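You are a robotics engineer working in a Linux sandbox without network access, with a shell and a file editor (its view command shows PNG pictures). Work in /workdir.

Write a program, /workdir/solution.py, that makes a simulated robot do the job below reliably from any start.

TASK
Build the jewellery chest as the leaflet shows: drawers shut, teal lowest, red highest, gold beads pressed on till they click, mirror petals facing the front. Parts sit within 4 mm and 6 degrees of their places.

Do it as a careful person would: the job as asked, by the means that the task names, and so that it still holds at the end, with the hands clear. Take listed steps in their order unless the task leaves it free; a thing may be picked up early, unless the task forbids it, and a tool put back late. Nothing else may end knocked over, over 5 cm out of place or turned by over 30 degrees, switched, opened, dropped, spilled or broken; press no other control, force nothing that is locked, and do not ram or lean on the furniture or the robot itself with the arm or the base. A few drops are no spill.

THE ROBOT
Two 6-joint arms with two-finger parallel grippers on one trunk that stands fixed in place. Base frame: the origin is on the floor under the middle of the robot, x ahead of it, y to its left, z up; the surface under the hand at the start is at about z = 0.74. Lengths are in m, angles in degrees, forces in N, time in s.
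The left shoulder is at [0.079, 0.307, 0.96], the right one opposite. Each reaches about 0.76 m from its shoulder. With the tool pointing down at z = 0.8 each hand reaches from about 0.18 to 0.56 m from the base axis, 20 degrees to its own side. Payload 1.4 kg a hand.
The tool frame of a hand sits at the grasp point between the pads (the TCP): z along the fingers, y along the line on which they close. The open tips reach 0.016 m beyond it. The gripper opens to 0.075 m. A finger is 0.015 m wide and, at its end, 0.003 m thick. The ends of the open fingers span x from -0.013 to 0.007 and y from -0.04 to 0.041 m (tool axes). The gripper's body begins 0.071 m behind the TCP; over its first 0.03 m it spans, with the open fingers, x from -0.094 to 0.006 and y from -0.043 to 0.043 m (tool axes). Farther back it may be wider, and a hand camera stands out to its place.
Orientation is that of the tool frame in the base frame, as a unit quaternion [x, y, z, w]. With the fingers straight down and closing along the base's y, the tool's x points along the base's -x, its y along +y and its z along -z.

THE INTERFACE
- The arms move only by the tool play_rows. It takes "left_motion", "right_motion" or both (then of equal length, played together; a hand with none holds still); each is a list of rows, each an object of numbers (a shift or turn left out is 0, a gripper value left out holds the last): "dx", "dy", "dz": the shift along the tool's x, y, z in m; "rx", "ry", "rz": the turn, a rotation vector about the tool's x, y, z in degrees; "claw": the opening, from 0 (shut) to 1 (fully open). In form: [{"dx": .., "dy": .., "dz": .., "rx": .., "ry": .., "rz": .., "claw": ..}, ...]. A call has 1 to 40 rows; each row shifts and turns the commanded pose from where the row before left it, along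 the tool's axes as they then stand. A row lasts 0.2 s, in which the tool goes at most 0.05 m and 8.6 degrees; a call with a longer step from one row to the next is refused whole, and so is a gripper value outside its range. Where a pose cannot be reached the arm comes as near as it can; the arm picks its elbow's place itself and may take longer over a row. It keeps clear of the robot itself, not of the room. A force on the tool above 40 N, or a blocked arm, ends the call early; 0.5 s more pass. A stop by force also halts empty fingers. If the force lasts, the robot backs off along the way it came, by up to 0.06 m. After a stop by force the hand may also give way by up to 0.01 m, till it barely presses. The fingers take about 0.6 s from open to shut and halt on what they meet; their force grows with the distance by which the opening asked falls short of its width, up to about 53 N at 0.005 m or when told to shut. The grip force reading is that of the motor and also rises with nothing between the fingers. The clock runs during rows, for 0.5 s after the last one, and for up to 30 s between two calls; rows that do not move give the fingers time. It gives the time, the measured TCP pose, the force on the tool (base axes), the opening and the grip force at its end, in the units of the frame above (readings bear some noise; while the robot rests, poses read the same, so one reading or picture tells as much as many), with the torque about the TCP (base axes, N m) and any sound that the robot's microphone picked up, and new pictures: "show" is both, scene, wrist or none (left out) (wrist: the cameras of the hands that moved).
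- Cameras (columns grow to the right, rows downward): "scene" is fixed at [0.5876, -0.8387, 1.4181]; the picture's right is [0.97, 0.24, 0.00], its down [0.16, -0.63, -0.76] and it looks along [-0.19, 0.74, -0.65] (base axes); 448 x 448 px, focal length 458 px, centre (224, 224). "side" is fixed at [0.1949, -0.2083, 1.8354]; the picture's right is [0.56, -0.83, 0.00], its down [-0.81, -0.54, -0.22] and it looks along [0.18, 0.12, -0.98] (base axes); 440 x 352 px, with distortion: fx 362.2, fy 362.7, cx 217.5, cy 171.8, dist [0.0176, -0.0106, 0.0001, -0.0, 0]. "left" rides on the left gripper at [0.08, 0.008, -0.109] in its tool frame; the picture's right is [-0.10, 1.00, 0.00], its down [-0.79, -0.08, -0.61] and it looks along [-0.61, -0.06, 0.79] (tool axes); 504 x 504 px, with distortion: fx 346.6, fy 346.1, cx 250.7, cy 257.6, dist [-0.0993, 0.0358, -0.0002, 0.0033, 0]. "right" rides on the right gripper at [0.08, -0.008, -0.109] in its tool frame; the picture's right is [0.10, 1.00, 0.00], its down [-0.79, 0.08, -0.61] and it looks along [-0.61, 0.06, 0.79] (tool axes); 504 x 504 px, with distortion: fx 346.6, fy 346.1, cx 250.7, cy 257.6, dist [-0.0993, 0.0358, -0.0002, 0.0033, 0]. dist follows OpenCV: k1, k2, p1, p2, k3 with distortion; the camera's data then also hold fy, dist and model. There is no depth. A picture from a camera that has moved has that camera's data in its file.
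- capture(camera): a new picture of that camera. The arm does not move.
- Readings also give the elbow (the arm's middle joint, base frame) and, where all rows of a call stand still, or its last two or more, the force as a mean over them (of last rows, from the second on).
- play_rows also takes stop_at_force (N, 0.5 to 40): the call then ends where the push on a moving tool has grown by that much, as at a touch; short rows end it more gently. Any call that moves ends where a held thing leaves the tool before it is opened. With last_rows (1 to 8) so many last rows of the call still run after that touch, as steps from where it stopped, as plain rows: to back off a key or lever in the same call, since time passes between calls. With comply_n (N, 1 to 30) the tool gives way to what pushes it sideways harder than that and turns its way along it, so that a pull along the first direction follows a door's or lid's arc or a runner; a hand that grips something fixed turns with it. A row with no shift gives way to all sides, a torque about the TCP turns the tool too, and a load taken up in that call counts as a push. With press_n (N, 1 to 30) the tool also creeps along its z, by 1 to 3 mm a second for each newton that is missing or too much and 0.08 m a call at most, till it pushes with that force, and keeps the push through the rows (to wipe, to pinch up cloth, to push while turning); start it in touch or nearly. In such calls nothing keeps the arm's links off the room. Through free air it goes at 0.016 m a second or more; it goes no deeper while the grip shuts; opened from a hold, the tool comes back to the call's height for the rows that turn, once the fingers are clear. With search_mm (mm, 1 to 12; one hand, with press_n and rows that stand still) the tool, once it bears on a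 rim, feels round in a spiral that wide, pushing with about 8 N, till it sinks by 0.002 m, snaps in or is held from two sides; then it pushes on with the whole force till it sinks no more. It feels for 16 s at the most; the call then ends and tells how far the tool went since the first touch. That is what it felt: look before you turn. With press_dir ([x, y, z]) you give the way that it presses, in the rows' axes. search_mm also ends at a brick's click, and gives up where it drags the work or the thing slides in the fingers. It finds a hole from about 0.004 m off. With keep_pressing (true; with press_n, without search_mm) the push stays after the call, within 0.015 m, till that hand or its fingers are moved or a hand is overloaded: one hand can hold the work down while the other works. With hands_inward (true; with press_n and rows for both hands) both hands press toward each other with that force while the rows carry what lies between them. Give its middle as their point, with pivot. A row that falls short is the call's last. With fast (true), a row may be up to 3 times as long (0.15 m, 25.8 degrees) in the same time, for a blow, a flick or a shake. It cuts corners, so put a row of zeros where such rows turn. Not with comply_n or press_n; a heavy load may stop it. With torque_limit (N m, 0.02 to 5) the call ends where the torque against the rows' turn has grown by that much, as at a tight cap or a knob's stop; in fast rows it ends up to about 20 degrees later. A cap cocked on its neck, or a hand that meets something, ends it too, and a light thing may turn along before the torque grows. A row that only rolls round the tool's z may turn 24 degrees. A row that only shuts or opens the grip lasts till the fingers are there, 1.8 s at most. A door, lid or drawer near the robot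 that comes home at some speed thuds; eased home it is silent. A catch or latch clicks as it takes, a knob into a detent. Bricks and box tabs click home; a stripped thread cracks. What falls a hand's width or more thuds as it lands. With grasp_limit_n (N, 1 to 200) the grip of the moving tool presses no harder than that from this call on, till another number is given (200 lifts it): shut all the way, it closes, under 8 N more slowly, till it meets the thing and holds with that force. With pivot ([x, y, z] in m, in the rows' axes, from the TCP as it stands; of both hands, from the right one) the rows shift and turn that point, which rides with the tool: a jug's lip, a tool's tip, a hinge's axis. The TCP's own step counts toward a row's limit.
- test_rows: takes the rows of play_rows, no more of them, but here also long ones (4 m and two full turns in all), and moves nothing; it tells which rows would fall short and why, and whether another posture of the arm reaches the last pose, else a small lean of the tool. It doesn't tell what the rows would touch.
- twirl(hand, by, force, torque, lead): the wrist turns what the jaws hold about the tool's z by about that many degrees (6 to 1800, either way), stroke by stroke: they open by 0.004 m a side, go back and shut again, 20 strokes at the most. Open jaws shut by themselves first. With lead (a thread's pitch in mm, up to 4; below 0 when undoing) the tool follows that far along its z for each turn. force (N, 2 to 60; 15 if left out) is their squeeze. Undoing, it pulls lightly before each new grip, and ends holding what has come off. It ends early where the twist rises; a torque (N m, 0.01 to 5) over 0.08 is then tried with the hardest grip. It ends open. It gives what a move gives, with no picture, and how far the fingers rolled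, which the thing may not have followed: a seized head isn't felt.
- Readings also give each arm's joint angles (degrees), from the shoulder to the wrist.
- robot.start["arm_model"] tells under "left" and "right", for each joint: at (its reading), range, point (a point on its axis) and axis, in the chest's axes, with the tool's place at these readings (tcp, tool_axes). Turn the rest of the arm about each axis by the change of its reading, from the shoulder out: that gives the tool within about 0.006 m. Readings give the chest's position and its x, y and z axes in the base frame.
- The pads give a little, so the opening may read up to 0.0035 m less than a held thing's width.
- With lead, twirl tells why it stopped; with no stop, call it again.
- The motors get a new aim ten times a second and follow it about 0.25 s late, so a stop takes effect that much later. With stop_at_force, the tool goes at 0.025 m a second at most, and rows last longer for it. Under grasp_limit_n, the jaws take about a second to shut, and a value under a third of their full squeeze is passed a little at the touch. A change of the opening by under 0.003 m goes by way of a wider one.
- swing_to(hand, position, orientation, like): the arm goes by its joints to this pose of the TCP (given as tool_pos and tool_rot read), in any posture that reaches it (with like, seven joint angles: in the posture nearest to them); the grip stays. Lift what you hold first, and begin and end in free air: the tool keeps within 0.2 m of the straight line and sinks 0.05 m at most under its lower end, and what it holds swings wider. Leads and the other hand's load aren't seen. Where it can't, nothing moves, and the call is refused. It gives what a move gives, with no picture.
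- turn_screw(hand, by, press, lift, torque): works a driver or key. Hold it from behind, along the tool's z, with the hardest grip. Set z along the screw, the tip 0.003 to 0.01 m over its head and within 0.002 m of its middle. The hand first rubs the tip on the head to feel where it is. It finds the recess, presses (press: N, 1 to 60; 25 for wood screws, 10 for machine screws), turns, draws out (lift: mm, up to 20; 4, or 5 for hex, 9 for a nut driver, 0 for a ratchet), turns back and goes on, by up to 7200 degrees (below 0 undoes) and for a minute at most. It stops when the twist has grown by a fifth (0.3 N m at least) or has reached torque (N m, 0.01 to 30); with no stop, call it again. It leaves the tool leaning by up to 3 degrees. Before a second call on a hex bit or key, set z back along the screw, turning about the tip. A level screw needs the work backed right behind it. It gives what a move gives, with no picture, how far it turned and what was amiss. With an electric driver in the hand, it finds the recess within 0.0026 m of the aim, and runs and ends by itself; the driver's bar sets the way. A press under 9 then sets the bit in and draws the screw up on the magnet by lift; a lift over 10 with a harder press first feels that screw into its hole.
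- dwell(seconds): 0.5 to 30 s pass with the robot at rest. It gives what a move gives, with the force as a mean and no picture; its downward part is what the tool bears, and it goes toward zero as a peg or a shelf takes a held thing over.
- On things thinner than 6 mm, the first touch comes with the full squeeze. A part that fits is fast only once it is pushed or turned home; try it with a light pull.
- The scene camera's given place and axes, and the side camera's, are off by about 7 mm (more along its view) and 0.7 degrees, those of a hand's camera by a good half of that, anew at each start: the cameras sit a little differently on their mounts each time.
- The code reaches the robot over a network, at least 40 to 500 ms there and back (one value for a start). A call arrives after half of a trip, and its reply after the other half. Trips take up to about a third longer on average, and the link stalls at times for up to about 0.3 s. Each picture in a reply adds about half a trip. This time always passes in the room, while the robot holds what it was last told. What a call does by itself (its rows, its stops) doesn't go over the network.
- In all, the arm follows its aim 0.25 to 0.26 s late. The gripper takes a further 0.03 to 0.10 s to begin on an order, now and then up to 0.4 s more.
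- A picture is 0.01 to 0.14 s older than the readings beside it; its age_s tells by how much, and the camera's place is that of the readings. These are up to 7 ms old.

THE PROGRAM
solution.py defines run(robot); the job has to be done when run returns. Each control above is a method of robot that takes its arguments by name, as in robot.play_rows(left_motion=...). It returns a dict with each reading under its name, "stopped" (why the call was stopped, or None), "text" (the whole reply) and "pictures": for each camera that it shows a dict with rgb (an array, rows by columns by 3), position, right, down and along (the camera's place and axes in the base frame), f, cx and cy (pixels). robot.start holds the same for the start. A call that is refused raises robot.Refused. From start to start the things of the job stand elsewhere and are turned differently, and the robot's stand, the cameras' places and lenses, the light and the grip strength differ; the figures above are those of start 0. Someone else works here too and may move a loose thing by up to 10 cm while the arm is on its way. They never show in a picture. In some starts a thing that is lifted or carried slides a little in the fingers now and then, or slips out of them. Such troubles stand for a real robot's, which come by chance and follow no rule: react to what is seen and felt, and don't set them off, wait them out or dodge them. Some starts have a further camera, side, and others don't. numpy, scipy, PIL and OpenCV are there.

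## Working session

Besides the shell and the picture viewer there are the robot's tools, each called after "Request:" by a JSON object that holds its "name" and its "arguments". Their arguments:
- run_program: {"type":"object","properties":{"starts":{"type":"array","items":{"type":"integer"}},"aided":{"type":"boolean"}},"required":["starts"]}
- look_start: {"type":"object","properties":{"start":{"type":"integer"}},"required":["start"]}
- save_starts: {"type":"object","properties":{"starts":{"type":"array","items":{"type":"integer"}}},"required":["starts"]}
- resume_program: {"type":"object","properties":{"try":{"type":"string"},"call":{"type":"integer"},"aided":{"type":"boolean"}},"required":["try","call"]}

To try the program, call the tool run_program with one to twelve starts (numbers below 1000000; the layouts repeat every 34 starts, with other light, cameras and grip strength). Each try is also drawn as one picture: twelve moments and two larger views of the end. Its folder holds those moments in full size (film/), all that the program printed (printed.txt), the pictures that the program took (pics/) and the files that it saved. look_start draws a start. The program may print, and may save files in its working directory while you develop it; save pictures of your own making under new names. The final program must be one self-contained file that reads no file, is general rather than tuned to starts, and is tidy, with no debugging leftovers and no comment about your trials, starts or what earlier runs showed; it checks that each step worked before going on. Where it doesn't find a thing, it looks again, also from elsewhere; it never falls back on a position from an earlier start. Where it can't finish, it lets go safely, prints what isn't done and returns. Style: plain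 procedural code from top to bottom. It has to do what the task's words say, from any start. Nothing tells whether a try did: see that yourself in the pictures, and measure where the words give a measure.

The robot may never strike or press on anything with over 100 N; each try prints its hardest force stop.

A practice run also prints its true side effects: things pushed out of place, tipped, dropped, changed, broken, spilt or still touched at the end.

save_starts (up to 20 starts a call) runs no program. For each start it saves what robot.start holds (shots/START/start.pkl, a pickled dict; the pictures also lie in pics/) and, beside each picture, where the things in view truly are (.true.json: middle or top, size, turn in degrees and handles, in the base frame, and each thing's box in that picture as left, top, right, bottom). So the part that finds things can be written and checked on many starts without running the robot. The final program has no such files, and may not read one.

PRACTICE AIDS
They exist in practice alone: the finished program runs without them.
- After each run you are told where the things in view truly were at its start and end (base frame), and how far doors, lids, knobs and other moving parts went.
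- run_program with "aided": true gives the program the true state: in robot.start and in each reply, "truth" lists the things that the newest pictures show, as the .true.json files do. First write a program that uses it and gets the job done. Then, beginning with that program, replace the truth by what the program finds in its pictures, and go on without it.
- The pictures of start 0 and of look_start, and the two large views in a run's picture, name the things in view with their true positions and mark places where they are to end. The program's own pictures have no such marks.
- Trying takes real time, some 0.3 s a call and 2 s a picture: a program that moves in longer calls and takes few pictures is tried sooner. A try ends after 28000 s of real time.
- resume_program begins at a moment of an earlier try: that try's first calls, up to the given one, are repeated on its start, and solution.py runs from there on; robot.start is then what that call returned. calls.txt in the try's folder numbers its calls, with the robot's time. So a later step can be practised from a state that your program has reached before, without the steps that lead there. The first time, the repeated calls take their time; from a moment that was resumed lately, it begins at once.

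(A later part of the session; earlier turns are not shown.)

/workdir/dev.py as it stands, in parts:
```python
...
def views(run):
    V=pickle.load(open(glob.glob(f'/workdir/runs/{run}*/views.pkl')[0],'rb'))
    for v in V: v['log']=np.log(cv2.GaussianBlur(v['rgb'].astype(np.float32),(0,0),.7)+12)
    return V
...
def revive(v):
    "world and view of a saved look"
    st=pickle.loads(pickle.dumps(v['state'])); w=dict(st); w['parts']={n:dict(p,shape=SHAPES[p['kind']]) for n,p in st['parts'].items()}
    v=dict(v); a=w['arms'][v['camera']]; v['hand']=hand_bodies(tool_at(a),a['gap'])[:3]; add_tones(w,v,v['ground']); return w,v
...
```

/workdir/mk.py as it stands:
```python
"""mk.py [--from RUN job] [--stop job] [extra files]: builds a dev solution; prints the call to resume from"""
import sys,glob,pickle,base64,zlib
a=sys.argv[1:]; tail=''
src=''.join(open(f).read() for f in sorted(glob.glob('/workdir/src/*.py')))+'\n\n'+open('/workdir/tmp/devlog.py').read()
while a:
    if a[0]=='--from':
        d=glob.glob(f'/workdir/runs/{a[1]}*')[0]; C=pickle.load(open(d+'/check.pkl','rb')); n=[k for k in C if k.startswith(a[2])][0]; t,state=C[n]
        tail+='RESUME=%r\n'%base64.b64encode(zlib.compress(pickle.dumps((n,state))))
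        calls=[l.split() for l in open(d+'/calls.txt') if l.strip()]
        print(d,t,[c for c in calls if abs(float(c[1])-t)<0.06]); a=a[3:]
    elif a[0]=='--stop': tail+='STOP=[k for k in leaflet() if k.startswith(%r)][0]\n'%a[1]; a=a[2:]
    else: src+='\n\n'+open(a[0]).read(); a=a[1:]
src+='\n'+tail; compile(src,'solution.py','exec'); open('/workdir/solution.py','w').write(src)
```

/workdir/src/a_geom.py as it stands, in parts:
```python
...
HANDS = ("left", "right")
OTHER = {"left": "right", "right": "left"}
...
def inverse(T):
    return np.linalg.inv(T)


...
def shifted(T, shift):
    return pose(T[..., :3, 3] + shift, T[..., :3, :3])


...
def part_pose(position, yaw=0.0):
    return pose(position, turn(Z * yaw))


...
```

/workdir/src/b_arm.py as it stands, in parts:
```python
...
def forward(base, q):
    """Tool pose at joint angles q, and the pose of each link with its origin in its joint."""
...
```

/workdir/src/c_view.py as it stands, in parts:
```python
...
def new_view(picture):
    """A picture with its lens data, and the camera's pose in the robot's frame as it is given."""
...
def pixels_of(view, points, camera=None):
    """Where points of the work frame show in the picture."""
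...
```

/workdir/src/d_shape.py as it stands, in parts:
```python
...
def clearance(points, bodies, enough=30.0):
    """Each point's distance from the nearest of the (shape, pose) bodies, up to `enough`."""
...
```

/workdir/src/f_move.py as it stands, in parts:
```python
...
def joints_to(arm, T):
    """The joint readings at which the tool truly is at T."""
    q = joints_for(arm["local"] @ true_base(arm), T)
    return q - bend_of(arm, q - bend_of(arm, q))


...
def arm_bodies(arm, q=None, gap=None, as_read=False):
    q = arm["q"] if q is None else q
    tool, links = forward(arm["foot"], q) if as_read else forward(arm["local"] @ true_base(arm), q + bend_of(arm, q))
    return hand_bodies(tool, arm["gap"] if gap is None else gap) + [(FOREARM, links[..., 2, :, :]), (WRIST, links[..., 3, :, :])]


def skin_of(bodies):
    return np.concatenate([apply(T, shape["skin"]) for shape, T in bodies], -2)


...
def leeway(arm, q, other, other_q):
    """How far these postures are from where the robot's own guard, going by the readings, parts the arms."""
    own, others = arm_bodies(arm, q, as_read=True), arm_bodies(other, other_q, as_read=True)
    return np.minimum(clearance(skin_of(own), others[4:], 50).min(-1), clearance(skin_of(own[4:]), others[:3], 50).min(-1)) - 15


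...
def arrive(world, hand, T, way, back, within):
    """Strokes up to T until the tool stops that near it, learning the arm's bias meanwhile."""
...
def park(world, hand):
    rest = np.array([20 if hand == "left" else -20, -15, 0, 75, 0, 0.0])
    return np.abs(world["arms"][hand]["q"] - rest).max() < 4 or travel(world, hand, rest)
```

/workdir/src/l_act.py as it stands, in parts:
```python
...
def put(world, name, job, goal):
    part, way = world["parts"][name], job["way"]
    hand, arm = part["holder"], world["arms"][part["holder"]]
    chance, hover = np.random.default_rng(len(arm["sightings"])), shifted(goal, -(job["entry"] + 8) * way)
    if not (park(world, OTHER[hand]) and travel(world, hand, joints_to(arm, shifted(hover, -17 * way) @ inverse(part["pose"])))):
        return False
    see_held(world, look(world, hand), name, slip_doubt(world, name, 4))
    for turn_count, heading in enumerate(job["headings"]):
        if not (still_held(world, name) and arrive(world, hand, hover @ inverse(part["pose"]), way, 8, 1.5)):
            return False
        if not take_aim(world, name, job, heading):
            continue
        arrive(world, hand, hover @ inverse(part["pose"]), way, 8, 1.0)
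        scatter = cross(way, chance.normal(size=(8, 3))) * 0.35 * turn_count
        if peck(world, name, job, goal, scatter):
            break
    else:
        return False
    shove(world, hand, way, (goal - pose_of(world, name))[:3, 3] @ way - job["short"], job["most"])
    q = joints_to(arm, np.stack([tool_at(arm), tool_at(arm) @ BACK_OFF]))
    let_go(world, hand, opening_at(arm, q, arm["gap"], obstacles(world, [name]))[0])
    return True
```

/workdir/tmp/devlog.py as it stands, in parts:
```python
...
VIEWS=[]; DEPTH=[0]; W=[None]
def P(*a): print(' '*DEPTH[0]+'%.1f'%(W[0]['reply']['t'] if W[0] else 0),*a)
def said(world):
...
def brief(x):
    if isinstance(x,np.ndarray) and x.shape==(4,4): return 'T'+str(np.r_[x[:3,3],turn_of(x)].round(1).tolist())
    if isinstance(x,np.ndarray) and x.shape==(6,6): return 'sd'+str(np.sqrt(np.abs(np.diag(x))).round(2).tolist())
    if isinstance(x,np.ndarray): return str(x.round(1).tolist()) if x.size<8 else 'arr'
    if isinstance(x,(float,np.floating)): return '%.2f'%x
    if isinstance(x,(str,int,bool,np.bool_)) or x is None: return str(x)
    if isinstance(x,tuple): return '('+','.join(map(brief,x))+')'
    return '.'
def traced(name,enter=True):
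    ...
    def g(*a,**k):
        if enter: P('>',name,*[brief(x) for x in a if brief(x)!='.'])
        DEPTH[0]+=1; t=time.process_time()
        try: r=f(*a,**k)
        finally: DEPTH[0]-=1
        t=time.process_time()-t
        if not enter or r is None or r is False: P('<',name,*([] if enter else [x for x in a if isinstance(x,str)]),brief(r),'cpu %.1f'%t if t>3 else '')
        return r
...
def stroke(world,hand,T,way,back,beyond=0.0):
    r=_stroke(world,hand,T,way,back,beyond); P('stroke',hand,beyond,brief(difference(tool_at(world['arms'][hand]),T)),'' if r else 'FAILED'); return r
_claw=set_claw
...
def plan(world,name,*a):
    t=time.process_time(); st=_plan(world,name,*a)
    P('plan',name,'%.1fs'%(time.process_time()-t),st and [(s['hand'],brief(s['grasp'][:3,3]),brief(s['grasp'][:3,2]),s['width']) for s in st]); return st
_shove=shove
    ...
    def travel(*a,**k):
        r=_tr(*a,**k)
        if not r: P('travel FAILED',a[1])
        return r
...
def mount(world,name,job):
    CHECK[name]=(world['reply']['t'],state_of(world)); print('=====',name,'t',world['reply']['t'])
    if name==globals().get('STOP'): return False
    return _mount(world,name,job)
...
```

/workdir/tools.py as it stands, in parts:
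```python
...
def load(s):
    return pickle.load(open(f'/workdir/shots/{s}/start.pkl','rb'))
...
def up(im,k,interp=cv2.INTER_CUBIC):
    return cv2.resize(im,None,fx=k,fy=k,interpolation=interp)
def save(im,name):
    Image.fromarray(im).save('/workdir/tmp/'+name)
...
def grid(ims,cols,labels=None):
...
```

```bash
cd /workdir; sed -n 9,100p runs/017*/printed.txt | cut -c1-170
```

```text
30.6 > find top
 36.7 look#6 left True [2.0, 0.2, 0.2, 0.2, 0.1, -0.0] tool [-84.7, 371.4, 103.4]
 36.7 fit#6 ['top'] moved [-0.4, -1.6, -0.2, 1.7, -1.0, 0.1] sd[0.23, 0.11, 0.3, 0.31, 0.39, 0.18] sup 0.95
36.7 > find first bead
 44.4 look#7 right True [-2.0, -1.3, 0.4, 0.2, -0.2, -0.3] tool [-113.3, -259.6, 106.6]
 44.4 fit#7 ['bead'] moved [-0.4, 0.1, 1.2, 0.0, 0.0, 0.0] sd[0.58, 0.2, 1.21, 0.0, 0.0, 0.0] sup 0.90
44.4 > find second bead
 46.4 look#8 right True [0.8, 0.3, -0.0, 0.1, 0.1, 0.1] tool [-108.0, -303.8, 102.6]
 46.4 fit#8 ['bead'] moved [0.1, 0.1, 0.6, 0.0, 0.0, 0.0] sd[0.53, 0.25, 1.25, 0.0, 0.0, 0.0] sup 0.85
46.4 > find third bead
 48.2 look#9 right True [0.3, 0.2, -0.3, 0.2, 0.0, 0.1] tool [-121.1, -344.2, 98.7]
 48.2 fit#9 ['bead'] moved [-0.8, 0.5, 1.3, 0.0, 0.0, 0.0] sd[0.67, 0.46, 1.16, 0.0, 0.0, 0.0] sup 1.00
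===== first side panel t 48.2
48.2 > find first side panel
 53.4 look#10 right True [0.5, 0.1, -0.5, 0.0, -0.0, -0.2] tool [-0.3, 121.1, 174.3]
 53.4 fit#10 ['side'] moved [0.9, 0.8, 0.0, 0.0, -0.2, -0.3] sd[0.5, 0.28, 0.53, 0.18, 0.27, 0.19] sup 0.86
53.4 plan first side panel 1.7s [('right', '[0.4, 0.0, 95.2]', '[0.5, 0.0, -0.9]', np.float64(5.0))]
53.4 > pick first side panel
 59.7 stroke right 0.0 [2.2, 1.9, 2.4, 0.4, -0.4, 0.3] 
 61.5 stroke right 0.0 [0.4, 0.0, -0.7, -0.1, -0.1, -0.0] 
 61.5 look#11 right True [-0.4, 2.1, -0.9, -0.1, 0.1, 0.2] tool [5.2, 138.1, 149.9]
 61.5 fit#11 ['side'] moved [0.1, -0.1, -0.2, 0.3, -0.3, 0.2] sd[0.75, 0.17, 0.5, 0.1, 0.31, 0.17] sup 0.86
 61.5 > grip first side panel 27.00
  63.9 stroke right 0.0 [0.4, -0.1, 0.3, 0.0, -0.1, -0.3] 
  65.3 claw right 0.00 -> 4.30
67.1 > put first side panel T[1.5, 44.0, 22.0, 0.0, 0.0, 0.0]
 68.9 look#12 right True [0.1, 0.8, -0.6, -0.0, 0.1, 0.3] tool [-1.7, 41.8, 151.4]
 68.9 fit#12 ['side'] moved [-0.4, 0.9, 1.0, 0.4, 0.7, -0.5] sd[0.52, 0.1, 0.6, 0.08, 0.4, 0.16] sup 0.84
 70.8 stroke right 0.0 [-5.3, -1.7, -7.1, -0.2, 1.2, -0.1] 
 73.2 stroke right 0.0 [-0.0, -0.1, 0.5, 0.2, -0.2, -0.0] 
 73.2 > take_aim first side panel 0
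  85.0 look#13 left True [-0.9, 0.7, -0.7, -0.0, -0.1, 0.1] tool [-172.4, 88.0, 135.7]
  85.0 look#14 right True [0.7, -0.7, 0.2, -0.1, -0.0, -0.1] tool [2.1, 41.8, 140.0]
  85.0 fit#14 ['plinth'] moved [0.6, 0.2, 0.1, -0.1, -0.1, -0.1] sd[0.23, 0.09, 0.21, 0.18, 0.19, 0.21] sup 1.00
  85.0 fit#14 ['side'] moved [-0.2, 0.1, 0.0, 0.0, 0.2, -0.0] sd[0.48, 0.11, 0.53, 0.08, 0.36, 0.16] sup 0.82
  85.0 fit#13 ['plinth'] moved [-0.8, -0.1, 0.1, -0.1, -0.3, 0.0] sd[0.61, 0.27, 0.21, 0.13, 0.13, 0.29] sup 0.97
  85.0 fit#13 ['side'] moved [0.2, 0.4, 0.8, 0.1, -0.2, -0.1] sd[0.61, 0.23, 0.25, 0.14, 0.31, 0.16] sup 0.92
 87.6 stroke right 0.0 [0.2, -0.4, -0.1, 0.0, -0.0, -0.1] 
 87.6 > peck first side panel T[1.5, 44.0, 22.0, 0.0, 0.0, 0.0] arr
  89.5 stroke right 5 [0.2, -0.2, -4.7, 0.1, -0.0, 0.0] 
 89.5 shove 10.79
 90.3   push [0.3, 0.0, -5.2, -0.3, -0.2, -0.1] lead [-2.0, -0.1, -6.4, -0.0, 0.4, -0.3] F [1.0, -0.3, 1.1]
 91.1   push [0.4, -0.6, -9.1, -0.2, -0.1, -0.1] lead [-2.3, 0.4, -7.7, 0.0, 0.5, -0.3] F [1.1, -0.5, 3.7]
 91.9   push [0.3, -0.3, -9.5, -0.2, -0.2, -0.1] lead [-2.5, 0.3, -11.2, 0.1, 0.6, -0.2] F [0.5, 0.1, 5.5]
 92.8   push [0.6, -1.3, -9.8, -0.2, -0.3, -0.3] lead [-3.1, 1.3, -15.4, 0.1, 0.7, 0.0] F [-2.6, -1.0, 4.9]
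 93.5   push [0.0, 0.2, -9.9, -0.1, -0.4, -0.0] lead [-2.9, 0.3, -19.5, 0.1, 0.9, -0.1] F [-1.7, 0.1, 8.9]
 94.3   push [0.0, 0.4, -10.0, -0.1, -0.5, -0.0] lead [-3.1, -0.1, -22.6, 0.2, 1.2, -0.1] F [-1.0, 0.4, 9.8]
 94.3 > let_go right 26.30
  96.7 claw right 26.30 -> 26.30
 98.6 < let_go None 
===== second side panel t 98.6
98.6 > find second side panel
 105.5 look#15 left True [-0.1, -1.9, -0.2, 0.0, -0.0, -0.1] tool [-5.4, 196.4, 174.5]
 105.5 fit#15 ['side'] moved [1.2, -0.0, 0.0, 0.0, -0.2, 0.3] sd[0.65, 0.35, 0.52, 0.16, 0.27, 0.18] sup 0.77
105.5 plan second side panel 0.6s [('left', '[-23.8, 0.0, 95.4]', '[0.9, 0.0, -0.5]', np.float64(5.0)), ('right', '[23.8, 0.0, 95.4]', '[-0.9, 0.0, -0.5]', np.float64(5.0
105.5 > pick second side panel
 111.0 stroke left 0.0 [1.3, -1.3, 1.3, -0.0, -0.4, -0.3] 
 111.0 look#16 left True [-0.4, -1.2, 0.2, -0.1, 0.3, -0.2] tool [-34.1, 189.4, 136.0]
 111.0 fit#16 ['side'] moved [1.5, 0.7, -0.3, 0.2, 0.2, -0.2] sd[0.74, 0.14, 0.25, 0.12, 0.35, 0.18] sup 0.89
 111.0 > grip second side panel 27.00
  113.3 stroke left 0.0 [1.5, -0.6, -0.0, -0.1, 0.1, -0.2] 
  115.3 stroke left 0.0 [-1.0, 0.3, 0.6, -0.0, -0.4, 0.3] 
  116.7 claw left 0.00 -> 4.40
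118.5 > hand_over second side panel
 125.4 look#17 left True [1.6, 0.1, 1.2, -0.1, -0.0, -0.1] tool [-178.7, 183.0, 219.3]
 125.4 fit#17 ['side'] moved [0.1, -2.4, -0.6, -1.5, -0.1, 0.1] sd[0.39, 1.17, 0.5, 0.69, 0.22, 0.11] sup 0.81
 132.3 stroke right 0.0 [4.5, 0.4, 3.9, -0.0, -0.6, -0.5] 
 134.1 stroke right 0.0 [-1.2, -0.6, -0.7, -0.1, -0.1, 0.0] 
 134.1 look#18 right False None tool [-202.4, 95.4, 223.1]
 134.1 fit#18 ['side'] moved [2.1, 6.2, -0.6, 1.2, -0.3, -0.5] sd[0.26, 0.98, 0.36, 0.51, 0.18, 0.16] sup 0.87
 134.1 > grip second side panel 31.00
  136.9 stroke right 0.0 [0.5, 1.3, -0.5, 0.1, -0.3, 0.2] 
  138.9 stroke right 0.0 [-0.6, 0.3, 1.8, 0.3, 0.1, 0.0] 
  140.9 stroke right 0.0 [-0.4, -1.2, -1.6, -0.0, -0.0, -0.1] 
  142.8 stroke right 0.0 [-0.4, 0.4, -0.4, -0.3, 0.1, 0.1] 
  144.6 claw right 0.00 -> 4.10
 144.6 > let_go left 26.40
  146.8 claw left 26.40 -> 26.30
 148.7 < let_go None 
154.4 > put second side panel T[1.5, -44.0, 22.0, 0.0, 0.0, 180.0]
 161.9 look#19 right True [0.9, 0.5, 0.2, -0.2, 0.1, -0.3] tool [-21.4, -47.2, 160.0]
 161.9 fit#19 ['side'] moved [0.8, 1.4, 0.1, 0.6, 0.9, -0.4] sd[1.77, 0.12, 0.4, 0.11, 0.85, 0.12] sup 0.89
 163.9 stroke right 0.0 [-3.6, 1.0, -3.9, 0.4, 0.6, 0.1] 
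 166.3 stroke right 0.0 [-0.4, -1.0, -1.6, -0.2, -0.2, -0.0] 
 168.0 stroke right 0.0 [-1.3, 0.2, -0.0, -0.0, 0.5, 0.2] 
 168.0 > take_aim second side panel 0
  178.6 look#20 left True [-0.3, 0.3, 0.5, 0.1, 0.1, 0.2] tool [-132.1, 79.5, 138.4]
  178.6 look#21 right True [1.1, -1.9, -1.3, 0.1, -0.2, 0.1] tool [-26.0, -44.0, 138.8]
  178.6 fit#21 ['plinth'] moved [1.1, 0.4, -0.1, -0.1, -0.0, -0.2] sd[0.25, 0.21, 0.12, 0.12, 0.11, 0.15] sup 0.95
  178.6 fit#21 ['side'] moved [-0.1, -0.1, -0.1, -0.1, 0.3, -0.0] sd[1.63, 0.14, 0.38, 0.11, 0.74, 0.11] sup 0.94
  178.6 fit#20 ['plinth'] moved [-0.4, 0.1, -0.2, -0.1, -0.1, -0.2] sd[0.4, 0.26, 0.17, 0.11, 0.14, 0.17] sup 0.98
  178.6 fit#20 ['side'] moved [-1.5, -0.7, 1.4, 0.2, -0.5, -0.0] sd[0.47, 0.44, 0.16, 0.19, 0.25, 0.18] sup 0.87
```

View /workdir/runs/017_start0/film.png

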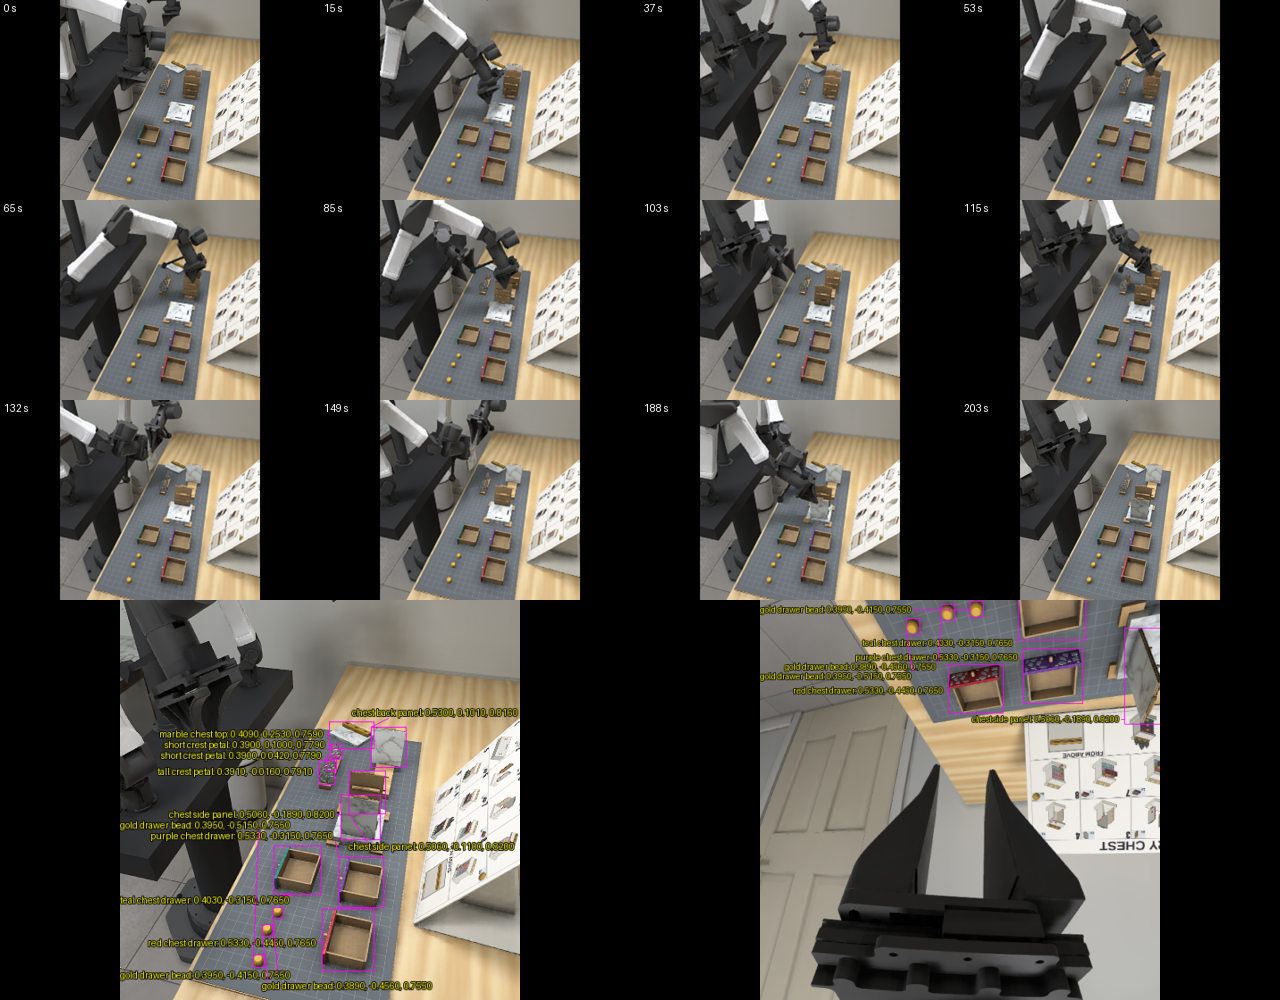

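```bash
cd /workdir; python - <<'E'
p='tmp/devlog.py'; s=open(p).read()
s=s.replace("def P(*a): print(' '*DEPTH[0]+'%.1f'%(W[0]['reply']['t'] if W[0] else 0),*a)","LOG=open('log.txt','w')\ndef P(*a): print(' '*DEPTH[0]+'%.0f'%(W[0]['reply']['t'] if W[0] else 0),*a,file=LOG,flush=True)")
s=s.replace("print('=====',name,'t',world['reply']['t'])","P('=====',name)")
s=s.replace("brief(s['grasp'][:3,3]),brief(s['grasp'][:3,2]),s['width'])","*s['grasp'][:3,3].round().astype(int).tolist(),*s['grasp'][:3,2].round(1).tolist(),int(s['width']))")
s=s.replace("'' if r else 'FAILED')","'' if r else 'FAILED','bias',brief(world['arms'][hand]['bias']))")
s=s.replace("return str(x.round(1).tolist()) if x.size<8","return str(x.round(1).tolist()).replace(', ',' ').replace('-0.0','0').replace('.0','') if x.size<8")
s=s.replace("if not enter or r is None or r is False:","if not enter or r is False:")
open(p,'w').write(s)
p='src/l_act.py'; s=open(p).read()
s=s.replace('''    if not (park(world, OTHER[hand]) and travel(world, hand, joints_to(arm, shifted(hover, -17 * way) @ inverse(part["pose"])))):
        return False
''','''    T = shifted(hover, -17 * way) @ inverse(part["pose"])
    if not (park(world, OTHER[hand]) and travel(world, hand, joints_to(arm, T)) and arrive(world, hand, T, way, 8, 2.5)):
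        return False
''')
open(p,'w').write(s)
p='src/m_run.py'; s=open(p).read()
s=s.replace("most=16","most=10")
open(p,'w').write(s)
E
python mk.py --from 017 back --stop teal
```

```text
/workdir/runs/017_start0 194.5 [['97', '194.5', 's', 'play_rows']]
```

Request:
{"name": "resume_program", "arguments": {"try": "017_start0", "call": 97}}

```text
start 0: the program ran to its end; ended at 416 s after 83 calls; force stops 0; side effects: chest top is still touched; picture: runs/018_start0/film.png
truly, at the start (base frame, m): chest side panel middle [0.53, -0.018, 0.816], turned 0.0 degrees; chest side panel middle [0.53, 0.04, 0.816], turned 0.0 degrees; chest back panel middle [0.53, 0.101, 0.816], turned 0.0 degrees; marble chest top middle [0.409, 0.253, 0.759], turned -28.0 degrees; teal chest drawer middle [0.403, -0.315, 0.765], turned -90.0 degrees; purple chest drawer middle [0.533, -0.315, 0.765], turned -90.0 degrees; red chest drawer middle [0.533, -0.445, 0.765], turned -90.0 degrees; tall crest petal middle [0.391, -0.016, 0.791], turned 0.0 degrees; short crest petal middle [0.39, 0.042, 0.779], turned 0.0 degrees; short crest petal middle [0.39, 0.1, 0.779], turned 0.0 degrees; gold drawer bead middle [0.395, -0.415, 0.755], turned -90.0 degrees; gold drawer bead middle [0.389, -0.456, 0.755], turned -72.0 degrees; gold drawer bead middle [0.395, -0.515, 0.755], turned -90.0 degrees; grey project board middle [0.455, -0.15, 0.753], turned -90.0 degrees; marble chest plinth middle [0.503, -0.15, 0.759], turned -90.0 degrees
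truly, at the end (base frame, m): chest side panel middle [0.504, -0.109, 0.82], turned 0.0 degrees; chest side panel middle [0.504, -0.189, 0.82], turned 180.0 degrees; chest back panel middle [0.54, -0.149, 0.82], turned 90.0 degrees; marble chest top middle [0.314, 0.378, 1.107], turned 26.0 degrees; teal chest drawer middle [0.403, -0.315, 0.765], turned -90.0 degrees; purple chest drawer middle [0.533, -0.315, 0.765], turned -90.0 degrees; red chest drawer middle [0.533, -0.445, 0.765], turned -90.0 degrees; tall crest petal middle [0.391, -0.016, 0.791], turned 0.0 degrees; short crest petal middle [0.39, 0.042, 0.779], turned 0.0 degrees; short crest petal middle [0.39, 0.1, 0.779], turned 0.0 degrees; gold drawer bead middle [0.395, -0.415, 0.755], turned -90.0 degrees; gold drawer bead middle [0.389, -0.456, 0.755], turned -72.0 degrees; gold drawer bead middle [0.395, -0.515, 0.755], turned -90.0 degrees
Not done: top
```

```bash
cd /workdir; cat runs/018*/log.txt | cut -c1-150
```

```text
194 ===== back panel
194 > find back panel
 201 look#0 left True [-1.3 -0.6 -1.1 0.1 0 -0.2] tool [12.2 247.8 177.6]
 201 fit#0 ['back'] moved [1.3 0.4 -0.3 0.2 -0.3 0.3] sd[0.82, 0.38, 0.65, 0.16, 0.31, 0.18] sup 0.82
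201 plan back panel 1.7s [('right', -24, 0, 95, -0.9, 0.0, -0.5, 5)]
201 > pick back panel
 216 stroke right 0.0 [2.9 2.6 6.1 0.6 -0.5 0.3]  bias [-0.2 -0.3 -0.7 0.5 -0.2 -0.1]
 218 stroke right 0.0 [0.6 -0.4 0.5 -0.1 -0.4 -0.3]  bias [-0.1 -0.2 0.1 0.7 -0.5 0.2]
 218 look#1 right True [-0.7 2.5 0 -0.1 0.2 -0.1] tool [13 252.2 135]
 218 fit#1 ['back'] moved [1.1 0 0.2 -0.1 0.3 -0.4] sd[1.17, 0.12, 0.3, 0.09, 0.46, 0.08] sup 0.97
 218 > grip back panel 27.00
  220 stroke right 0.0 [-0.9 -2.1 -0.1 -0.6 0.5 -0.4]  bias [-0.1 -0.2 0 0.9 -0.2 0.3]
  222 stroke right 0.0 [-0.2 -0.6 -1.2 0.1 0.2 0.2]  bias [-0.1 -0.3 0.7 -0.6 0.1 0]
  224 stroke right 0.0 [-0.6 -0.9 -1.6 0 -0.1 0.2]  bias [0 -0.2 0.5 -0.5 -0.2 0.1]
  226 stroke right 0.0 [0.6 -0.5 0 -0.1 0.1 0]  bias [0 0 -0.1 0 -0.3 0.2]
  227 claw right 0.00 -> 4.10
229 > put back panel T[37.0, 0.0, 22.0, 0.0, 0.0, -90.0]
 241 stroke right 0.0 [3 0.6 -1.5 -0.3 -1 -0.2]  bias [0.1 -0.1 0 0 -0.3 0.3]
 242 stroke right 0.0 [0.9 0.9 1.4 0.2 -0.8 0.2]  bias [-0.1 0.2 -0.7 1.8 0.2 -0.3]
 244 stroke right 0.0 [1.2 0 -0.2 0.1 -0.3 0.5]  bias [-0.1 0.4 -0.9 2.2 0.1 -0.1]
 244 look#2 right True [-0.1 -2 0.8 0.3 -0.2 -0.2] tool [39 24.4 157.5]
 244 fit#2 ['back'] moved [-1 -5.1 1.2 -0.1 0.7 0] sd[0.14, 1.55, 0.6, 0.91, 0.11, 0.08] sup 0.88
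 246 stroke right 0.0 [-0.7 -1.3 -1.8 0.2 0.4 -0.2]  bias [-0.1 0 -0.3 1.6 0 0.5]
 248 stroke right 0.0 [-0.4 0.5 -1.4 -0.4 0.4 -0.4]  bias [0.1 -0.1 -0.4 1.5 -0.3 0.4]
 250 stroke right 0.0 [-1.3 0.9 -0.2 -0.2 0.2 0.1]  bias [0 -0.1 -0.6 1.8 0.1 -0.2]
 252 stroke right 0.0 [-1 1.2 1.8 0 0.2 0.1]  bias [-0.1 0 -0.7 1.7 0.2 -0.3]
 253 stroke right 0.0 [-0.8 0.1 0 -0.2 0.2 0.1]  bias [-0.2 0.1 -0.6 1.5 0.2 -0.3]
 253 > take_aim back panel 0
  265 look#3 left True [-1.4 -0.1 -0.1 0 0.1 -0.4] tool [-97.8 -4 98.6]
  265 look#4 right True [0.1 -2.3 0.7 0 0 0] tool [35.6 29.5 138.2]
  265 fit#4 ['plinth'] moved [0.2 -0.2 -0.2 0.1 -0.1 0.1] sd[0.16, 0.64, 0.15, 0.17, 0.08, 0.05] sup 0.95
  265 fit#4 ['back'] moved [0.2 0.8 0.4 0.6 -0.1 -0.1] sd[0.2, 1.89, 0.68, 1.04, 0.16, 0.18] sup 0.86
  265 fit#3 ['plinth'] moved [-0.5 0.9 -0.1 0 -0.1 0] sd[0.42, 0.17, 0.12, 0.09, 0.12, 0.24] sup 0.80
  265 fit#3 ['back'] moved [0.2 1.4 -1.7 -0.3 0.1 -0.1] sd[0.54, 0.16, 0.11, 0.13, 0.23, 0.26] sup 0.95
 268 stroke right 0.0 [-0.5 0.4 -1.3 0.4 0.3 0.1]  bias [-0.2 0 -0.5 1.3 0.2 -0.3]
 269 stroke right 0.0 [-0.7 -0.4 0.2 -0.2 0.3 -0.2]  bias [-0.2 -0.3 -0.3 1.1 -0.2 -0.2]
 269 > peck back panel T[37.0, 0.0, 22.0, 0.0, 0.0, -90.0] arr
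  271 stroke right 5 [-0.7 0.4 0.3 0.1 0.1 -0.1]  bias [-0.2 -0.2 -0.3 1 -0.1 -0.3]
  274 stroke right 5 [-0.5 -0.2 0.5 -0.1 0.2 -0.1]  bias [-0.2 -0.1 -0.5 1.1 -0.1 -0.4]
  276 stroke right 5 [-0.1 0.3 0.4 0.1 0.7 -0.1]  bias [-0.2 0 -0.7 1.2 -0.1 -0.3]
  279 stroke right 5 [0.3 0 0.4 -0.1 0.5 -0.2]  bias [-0.2 0.2 -1.1 1.4 -0.1 -0.4]
  282 stroke right 5 [1.5 -0.5 -5.2 -0.1 0.2 -0.3]  bias [-0.2 0.3 -1.3 1.5 -0.1 -0.4]
 282 shove 10.30
 282   push [0.3 0.7 -7.1 -0.1 0.4 0.1] lead [-2.6 -0.2 -5.5 -0.3 0.4 -0.2] F [2.8, -0.4, -0.1]
 283   push [0.5 -0.2 -9.4 0 0.4 0] lead [-3.1 0.5 -10.4 -0.4 0.3 -0.2] F [1.0, -0.6, 3.2]
 284   push [0.3 0.6 -9.4 0.1 0.2 -0.3] lead [-3.2 -0.2 -12.7 -0.5 0.3 0.1] F [-2.7, -1.1, 4.8]
 285   push [0.4 0.5 -9.7 0.1 0 -0.3] lead [-3.5 -0.4 -16.4 -0.6 0.4 0.2] F [-0.7, -0.5, 4.1]
 286   push [0.5 0.4 -9.9 0.2 0.1 -0.2] lead [-3.8 -0.5 -17.6 -0.7 0.3 0.3] F [-0.4, -1.0, 5.0]
 286 > let_go right 12.10
  288 claw right 12.10 -> 12.20
290 ===== top
290 > find top
 301 look#5 left True [-0.4 -1.1 1.1 0.1 0 -0.2] tool [-106.7 397.3 106]
 301 fit#5 ['top'] moved [-0.6 0.3 0.6 0.2 -0.1 0] sd[0.17, 0.11, 0.32, 0.41, 0.36, 0.13] sup 0.91
301 plan top 1.1s [('left', 18, 0, 28, 0.0, -0.0, -1.0, 18), ('right', -36, 1, 6, 0.9, -0.5, 0.0, 11)]
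301 > pick top
 306 stroke left 0.0 [-2.7 1.4 -2.6 0.3 0.5 0]  bias [0 -0.2 0.4 0.1 0.1 -0.2]
 308 stroke left 0.0 [-0.4 0.3 -0.4 0 0.1 0.1]  bias [-0.1 -0.3 -0.1 0.3 -0.1 -0.2]
 308 look#6 left True [-0.3 -0.7 0.6 -0.1 -0.1 -0.1] tool [-87.7 416.8 74.4]
 308 fit#6 ['top'] moved [0 0.2 1 -0.1 0.1 0.1] sd[0.11, 0.13, 0.31, 0.3, 0.28, 0.11] sup 0.93
 308 > grip top 40.00
  311 stroke left 0.0 [-0.8 0.4 0.2 -0.1 0.2 -0.3]  bias [-0.1 -0.3 -0.2 0.3 -0.1 -0.2]
  312 claw left 0.00 -> 17.00
314 > hand_over top
 318 look#7 left True [0.1 -0.4 1.3 0.1 -0.2 0.2] tool [-216.5 102.6 265.8]
 318 fit#7 ['top'] moved [0.8 0.5 0.2 -0.2 -0.3 0.3] sd[0.11, 0.23, 0.13, 0.24, 0.17, 0.24] sup 0.87
 328 !! None ["right hand out of reach, approached as far as the arm can: row 1 (row 1: the arm would meet the robot's body; short by 0.004 m and 0.0 
 328 stroke right 0.0 [-4.6 2.8 6.6 -0.8 -0.5 -0.1] FAILED bias [-0.2 0.3 -1.3 1.5 -0.1 -0.4]
328 < hand_over False 
328 plan top 0.4s [('left', 17, 1, 28, -0.0, 0.0, -1.0, 17), ('right', -36, 1, 6, 0.9, -0.5, 0.0, 11)]
328 > hand_over top
 338 look#8 left True [-0.2 -0.6 1.5 0.2 -0.1 0.2] tool [-216.9 101.3 266.2]
 338 fit#8 ['top'] moved [0 -0.3 -0.3 -0.2 -0.1 -0.2] sd[0.11, 0.24, 0.14, 0.23, 0.18, 0.25] sup 0.83
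 347 !! None ["right hand out of reach, approached as far as the arm can: row 1 (row 1: the arm would meet the robot's body; short by 0.005 m and 0.0 
 347 stroke right 0.0 [-3.1 0.5 4.7 -1.3 0.3 -0.2] FAILED bias [-0.2 0.3 -1.3 1.5 -0.1 -0.4]
347 < hand_over False 
347 plan top 0.2s [('left', 17, 1, 28, -0.0, 0.0, -1.0, 17), ('right', -36, 1, 6, 0.9, -0.5, 0.0, 11)]
347 > hand_over top
 356 look#9 left True [-0.2 -0.5 1.1 0.1 0 0.1] tool [-217.7 100.8 265.8]
 356 fit#9 ['top'] moved [0 -0.2 -0.2 0 -0.1 -0.1] sd[0.11, 0.24, 0.13, 0.23, 0.18, 0.24] sup 0.87
 366 !! None ["right hand out of reach, approached as far as the arm can: row 1 (row 1: the arm would meet the robot's body; short by 0.007 m and 1.0 
 366 stroke right 0.0 [-2.2 1.2 4.1 -1.1 0.4 -0.2] FAILED bias [-0.2 0.3 -1.3 1.5 -0.1 -0.4]
366 < hand_over False 
366 plan top 0.3s [('left', 17, 1, 28, -0.0, 0.0, -1.0, 17), ('right', -36, 1, 6, 0.9, -0.5, 0.0, 11)]
366 > hand_over top
 376 look#10 left True [-0.7 -0.6 0.9 0 -0.1 0.1] tool [-218 100.7 265.6]
 376 fit#10 ['top'] moved [0 -0.1 -0.1 0.1 -0.1 0] sd[0.11, 0.23, 0.13, 0.24, 0.17, 0.24] sup 0.90
 385 !! None ["right hand out of reach, approached as far as the arm can: row 1 (row 1: the arm would meet the robot's body; short by 0.006 m and 1.0 
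 385 stroke right 0.0 [-2.3 0.4 4.4 -1 0.1 -0.1] FAILED bias [-0.2 0.3 -1.3 1.5 -0.1 -0.4]
385 < hand_over False 
385 plan top 0.3s [('left', 17, 1, 28, -0.0, 0.0, -1.0, 17), ('right', -36, 1, 6, 0.9, -0.5, 0.0, 11)]
385 > hand_over top
 395 look#11 left True [-0.5 -0.8 1 0.1 0 -0.1] tool [-218.4 100.6 265.2]
 395 fit#11 ['top'] moved [0 0 -0.1 0.2 -0.2 0.1] sd[0.11, 0.24, 0.13, 0.24, 0.17, 0.24] sup 0.89
 405 !! None ["right hand out of reach, approached as far as the arm can: row 1 (row 1: the arm would meet the robot's body; short by 0.007 m and 1.0 
 405 stroke right 0.0 [-1 1.5 4.5 -1.1 0.2 0] FAILED bias [-0.2 0.3 -1.3 1.5 -0.1 -0.4]
405 < hand_over False 
```

```bash
cd /workdir; grep -m1 '!!' runs/018*/log.txt; python - <<'E'
exec(open('/workdir/dev.py').read())
V=views('018'); w,v=revive(V[7]); a=w['arms']['right']
print({h:w['arms'][h]['q'] for h in HANDS},{h:w['arms'][h]['foot'][:3,3] for h in HANDS})
st=plan(w,'top',part_pose((0,0,130.5)),-Z,7); q,p=st[1]['meeting']; print(q,p)
T,L=forward(a['foot'],p); print(T,L[:,:3,3]); print(leeway(a,p[None],w['arms']['left'],q))
own,oth=arm_bodies(a,p,as_read=True),arm_bodies(w['arms']['left'],q,as_read=True)
for i,o in enumerate(own): print(i,[round(clearance(skin_of([o]),[b],150).min()) for b in oth], [round(clearance(skin_of([o]),[b],150).min()) for b in own])
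E
ls runs/018*/film
```

```text
 328 !! None ["right hand out of reach, approached as far as the arm can: row 1 (row 1: the arm would meet the robot's body; short by 0.004 m and 0.0 degrees)"]
{'left': array([-39.65,  20.89,  -7.06,  54.12, -41.31,  -1.47]), 'right': array([-19.91, -14.49,  -1.28,  76.24,   0.12,  -0.44])} {'left': array([ 59.88, 300.02, 960.1 ]), 'right': array([  60.12, -299.98,  960.1 ])}
[-40.05  21.32  -6.75  53.29 -41.41  -1.28] [ 98.   -11.44  39.38  59.22 -67.14 -43.6 ]
[[   0.37   -0.19    0.91  197.58]
 [  -0.71   -0.69    0.15  -92.88]
 [   0.6    -0.7    -0.39 1044.99]
 [   0.      0.      0.      1.  ]] [[  60.12 -299.98  960.1 ]
 [  57.33 -280.17  960.1 ]
 [  64.64 -332.01 1218.86]
 [  30.49  -89.84 1157.07]
 [  29.98  -86.21 1083.17]
 [  29.98  -86.21 1083.17]]
[35.]
0 [99, 117, 150, 107, 150, 150] [0, 0, 0, 0, -24, -32]
1 [71, 77, 105, 105, 150, 150] [0, 0, 12, 52, 62, 52]
2 [91, 79, 104, 132, 150, 150] [0, 12, 0, 52, 66, 46]
3 [150, 150, 150, 150, 150, 150] [0, 52, 52, 0, 18, 8]
4 [150, 150, 150, 150, 150, 150] [-14, 83, 83, 21, 0, -32]
5 [150, 150, 150, 150, 150, 150] [-27, 60, 60, 6, -32, 0]
00_0s.png
01_23s.png
02_53s.png
03_71s.png
04_102s.png
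05_125s.png
06_161s.png
07_198s.png
08_252s.png
09_301s.png
10_375s.png
11_416s.png
```

View /workdir/runs/018_start0/film.png

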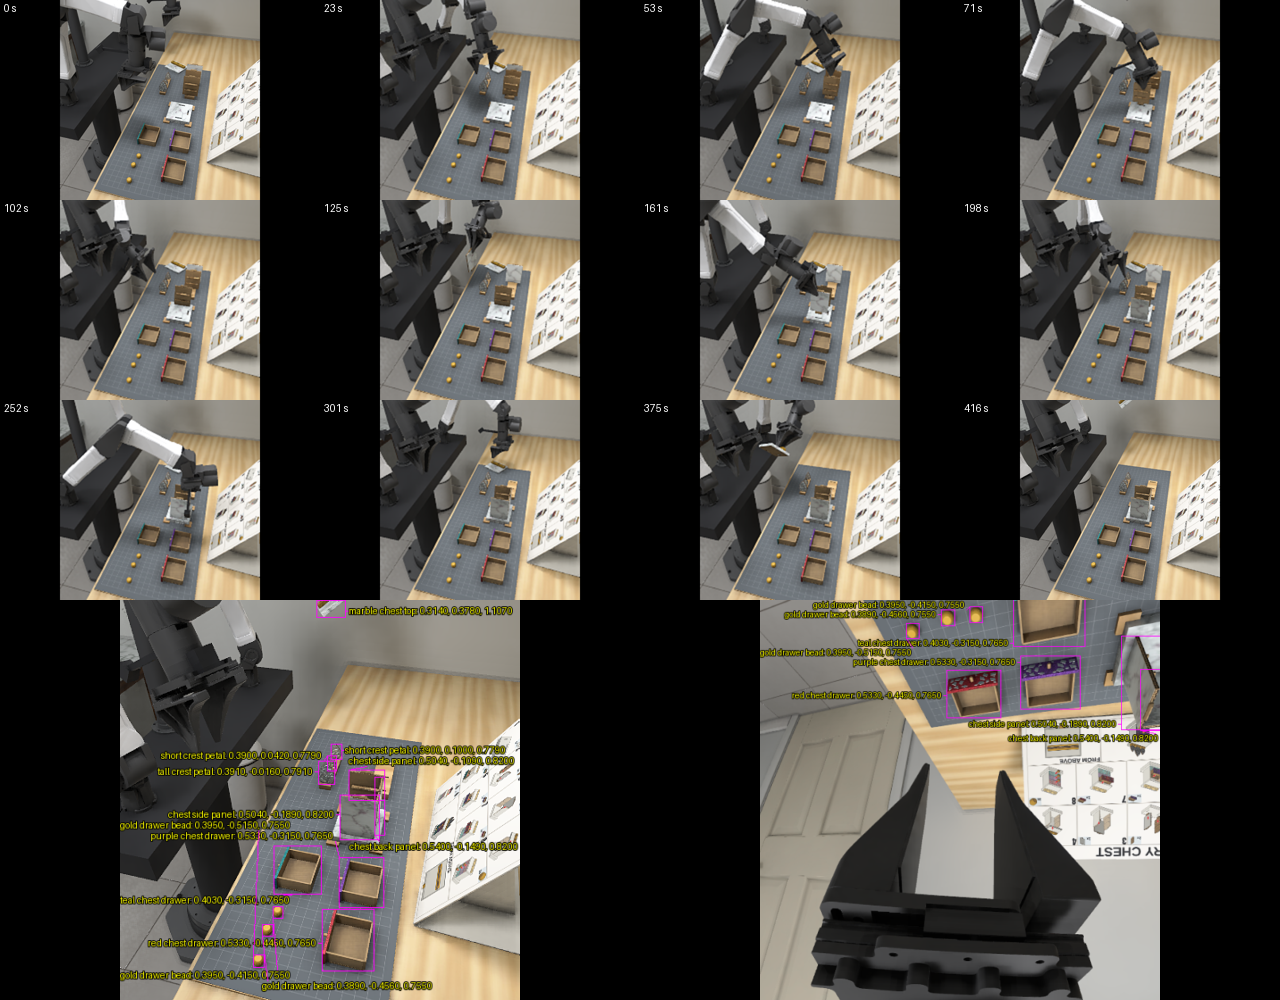

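```bash
cd /workdir; python - <<'E'
exec(open('/workdir/dev.py').read())
s=load(0); ims=[]
for cam in ('scene','side'):
    v=new_view(s['pictures'][cam]); v['pose']=v['given']; im=up((255*(v['rgb']/255.)**.6).astype(np.uint8),1.5)
    for z,col in ((893,(255,0,0)),):
      for x in range(-200,201,50):
        for y in range(-400,401,100):
            p=pixels_of(v,np.array([x,y,z],float))*1.5; cv2.circle(im,tuple(p.astype(int)),2,col if x else (0,255,0),-1)
    ims.append(im)
save(grid(ims,2),'a.png')
E
```

```text
(no output)
```

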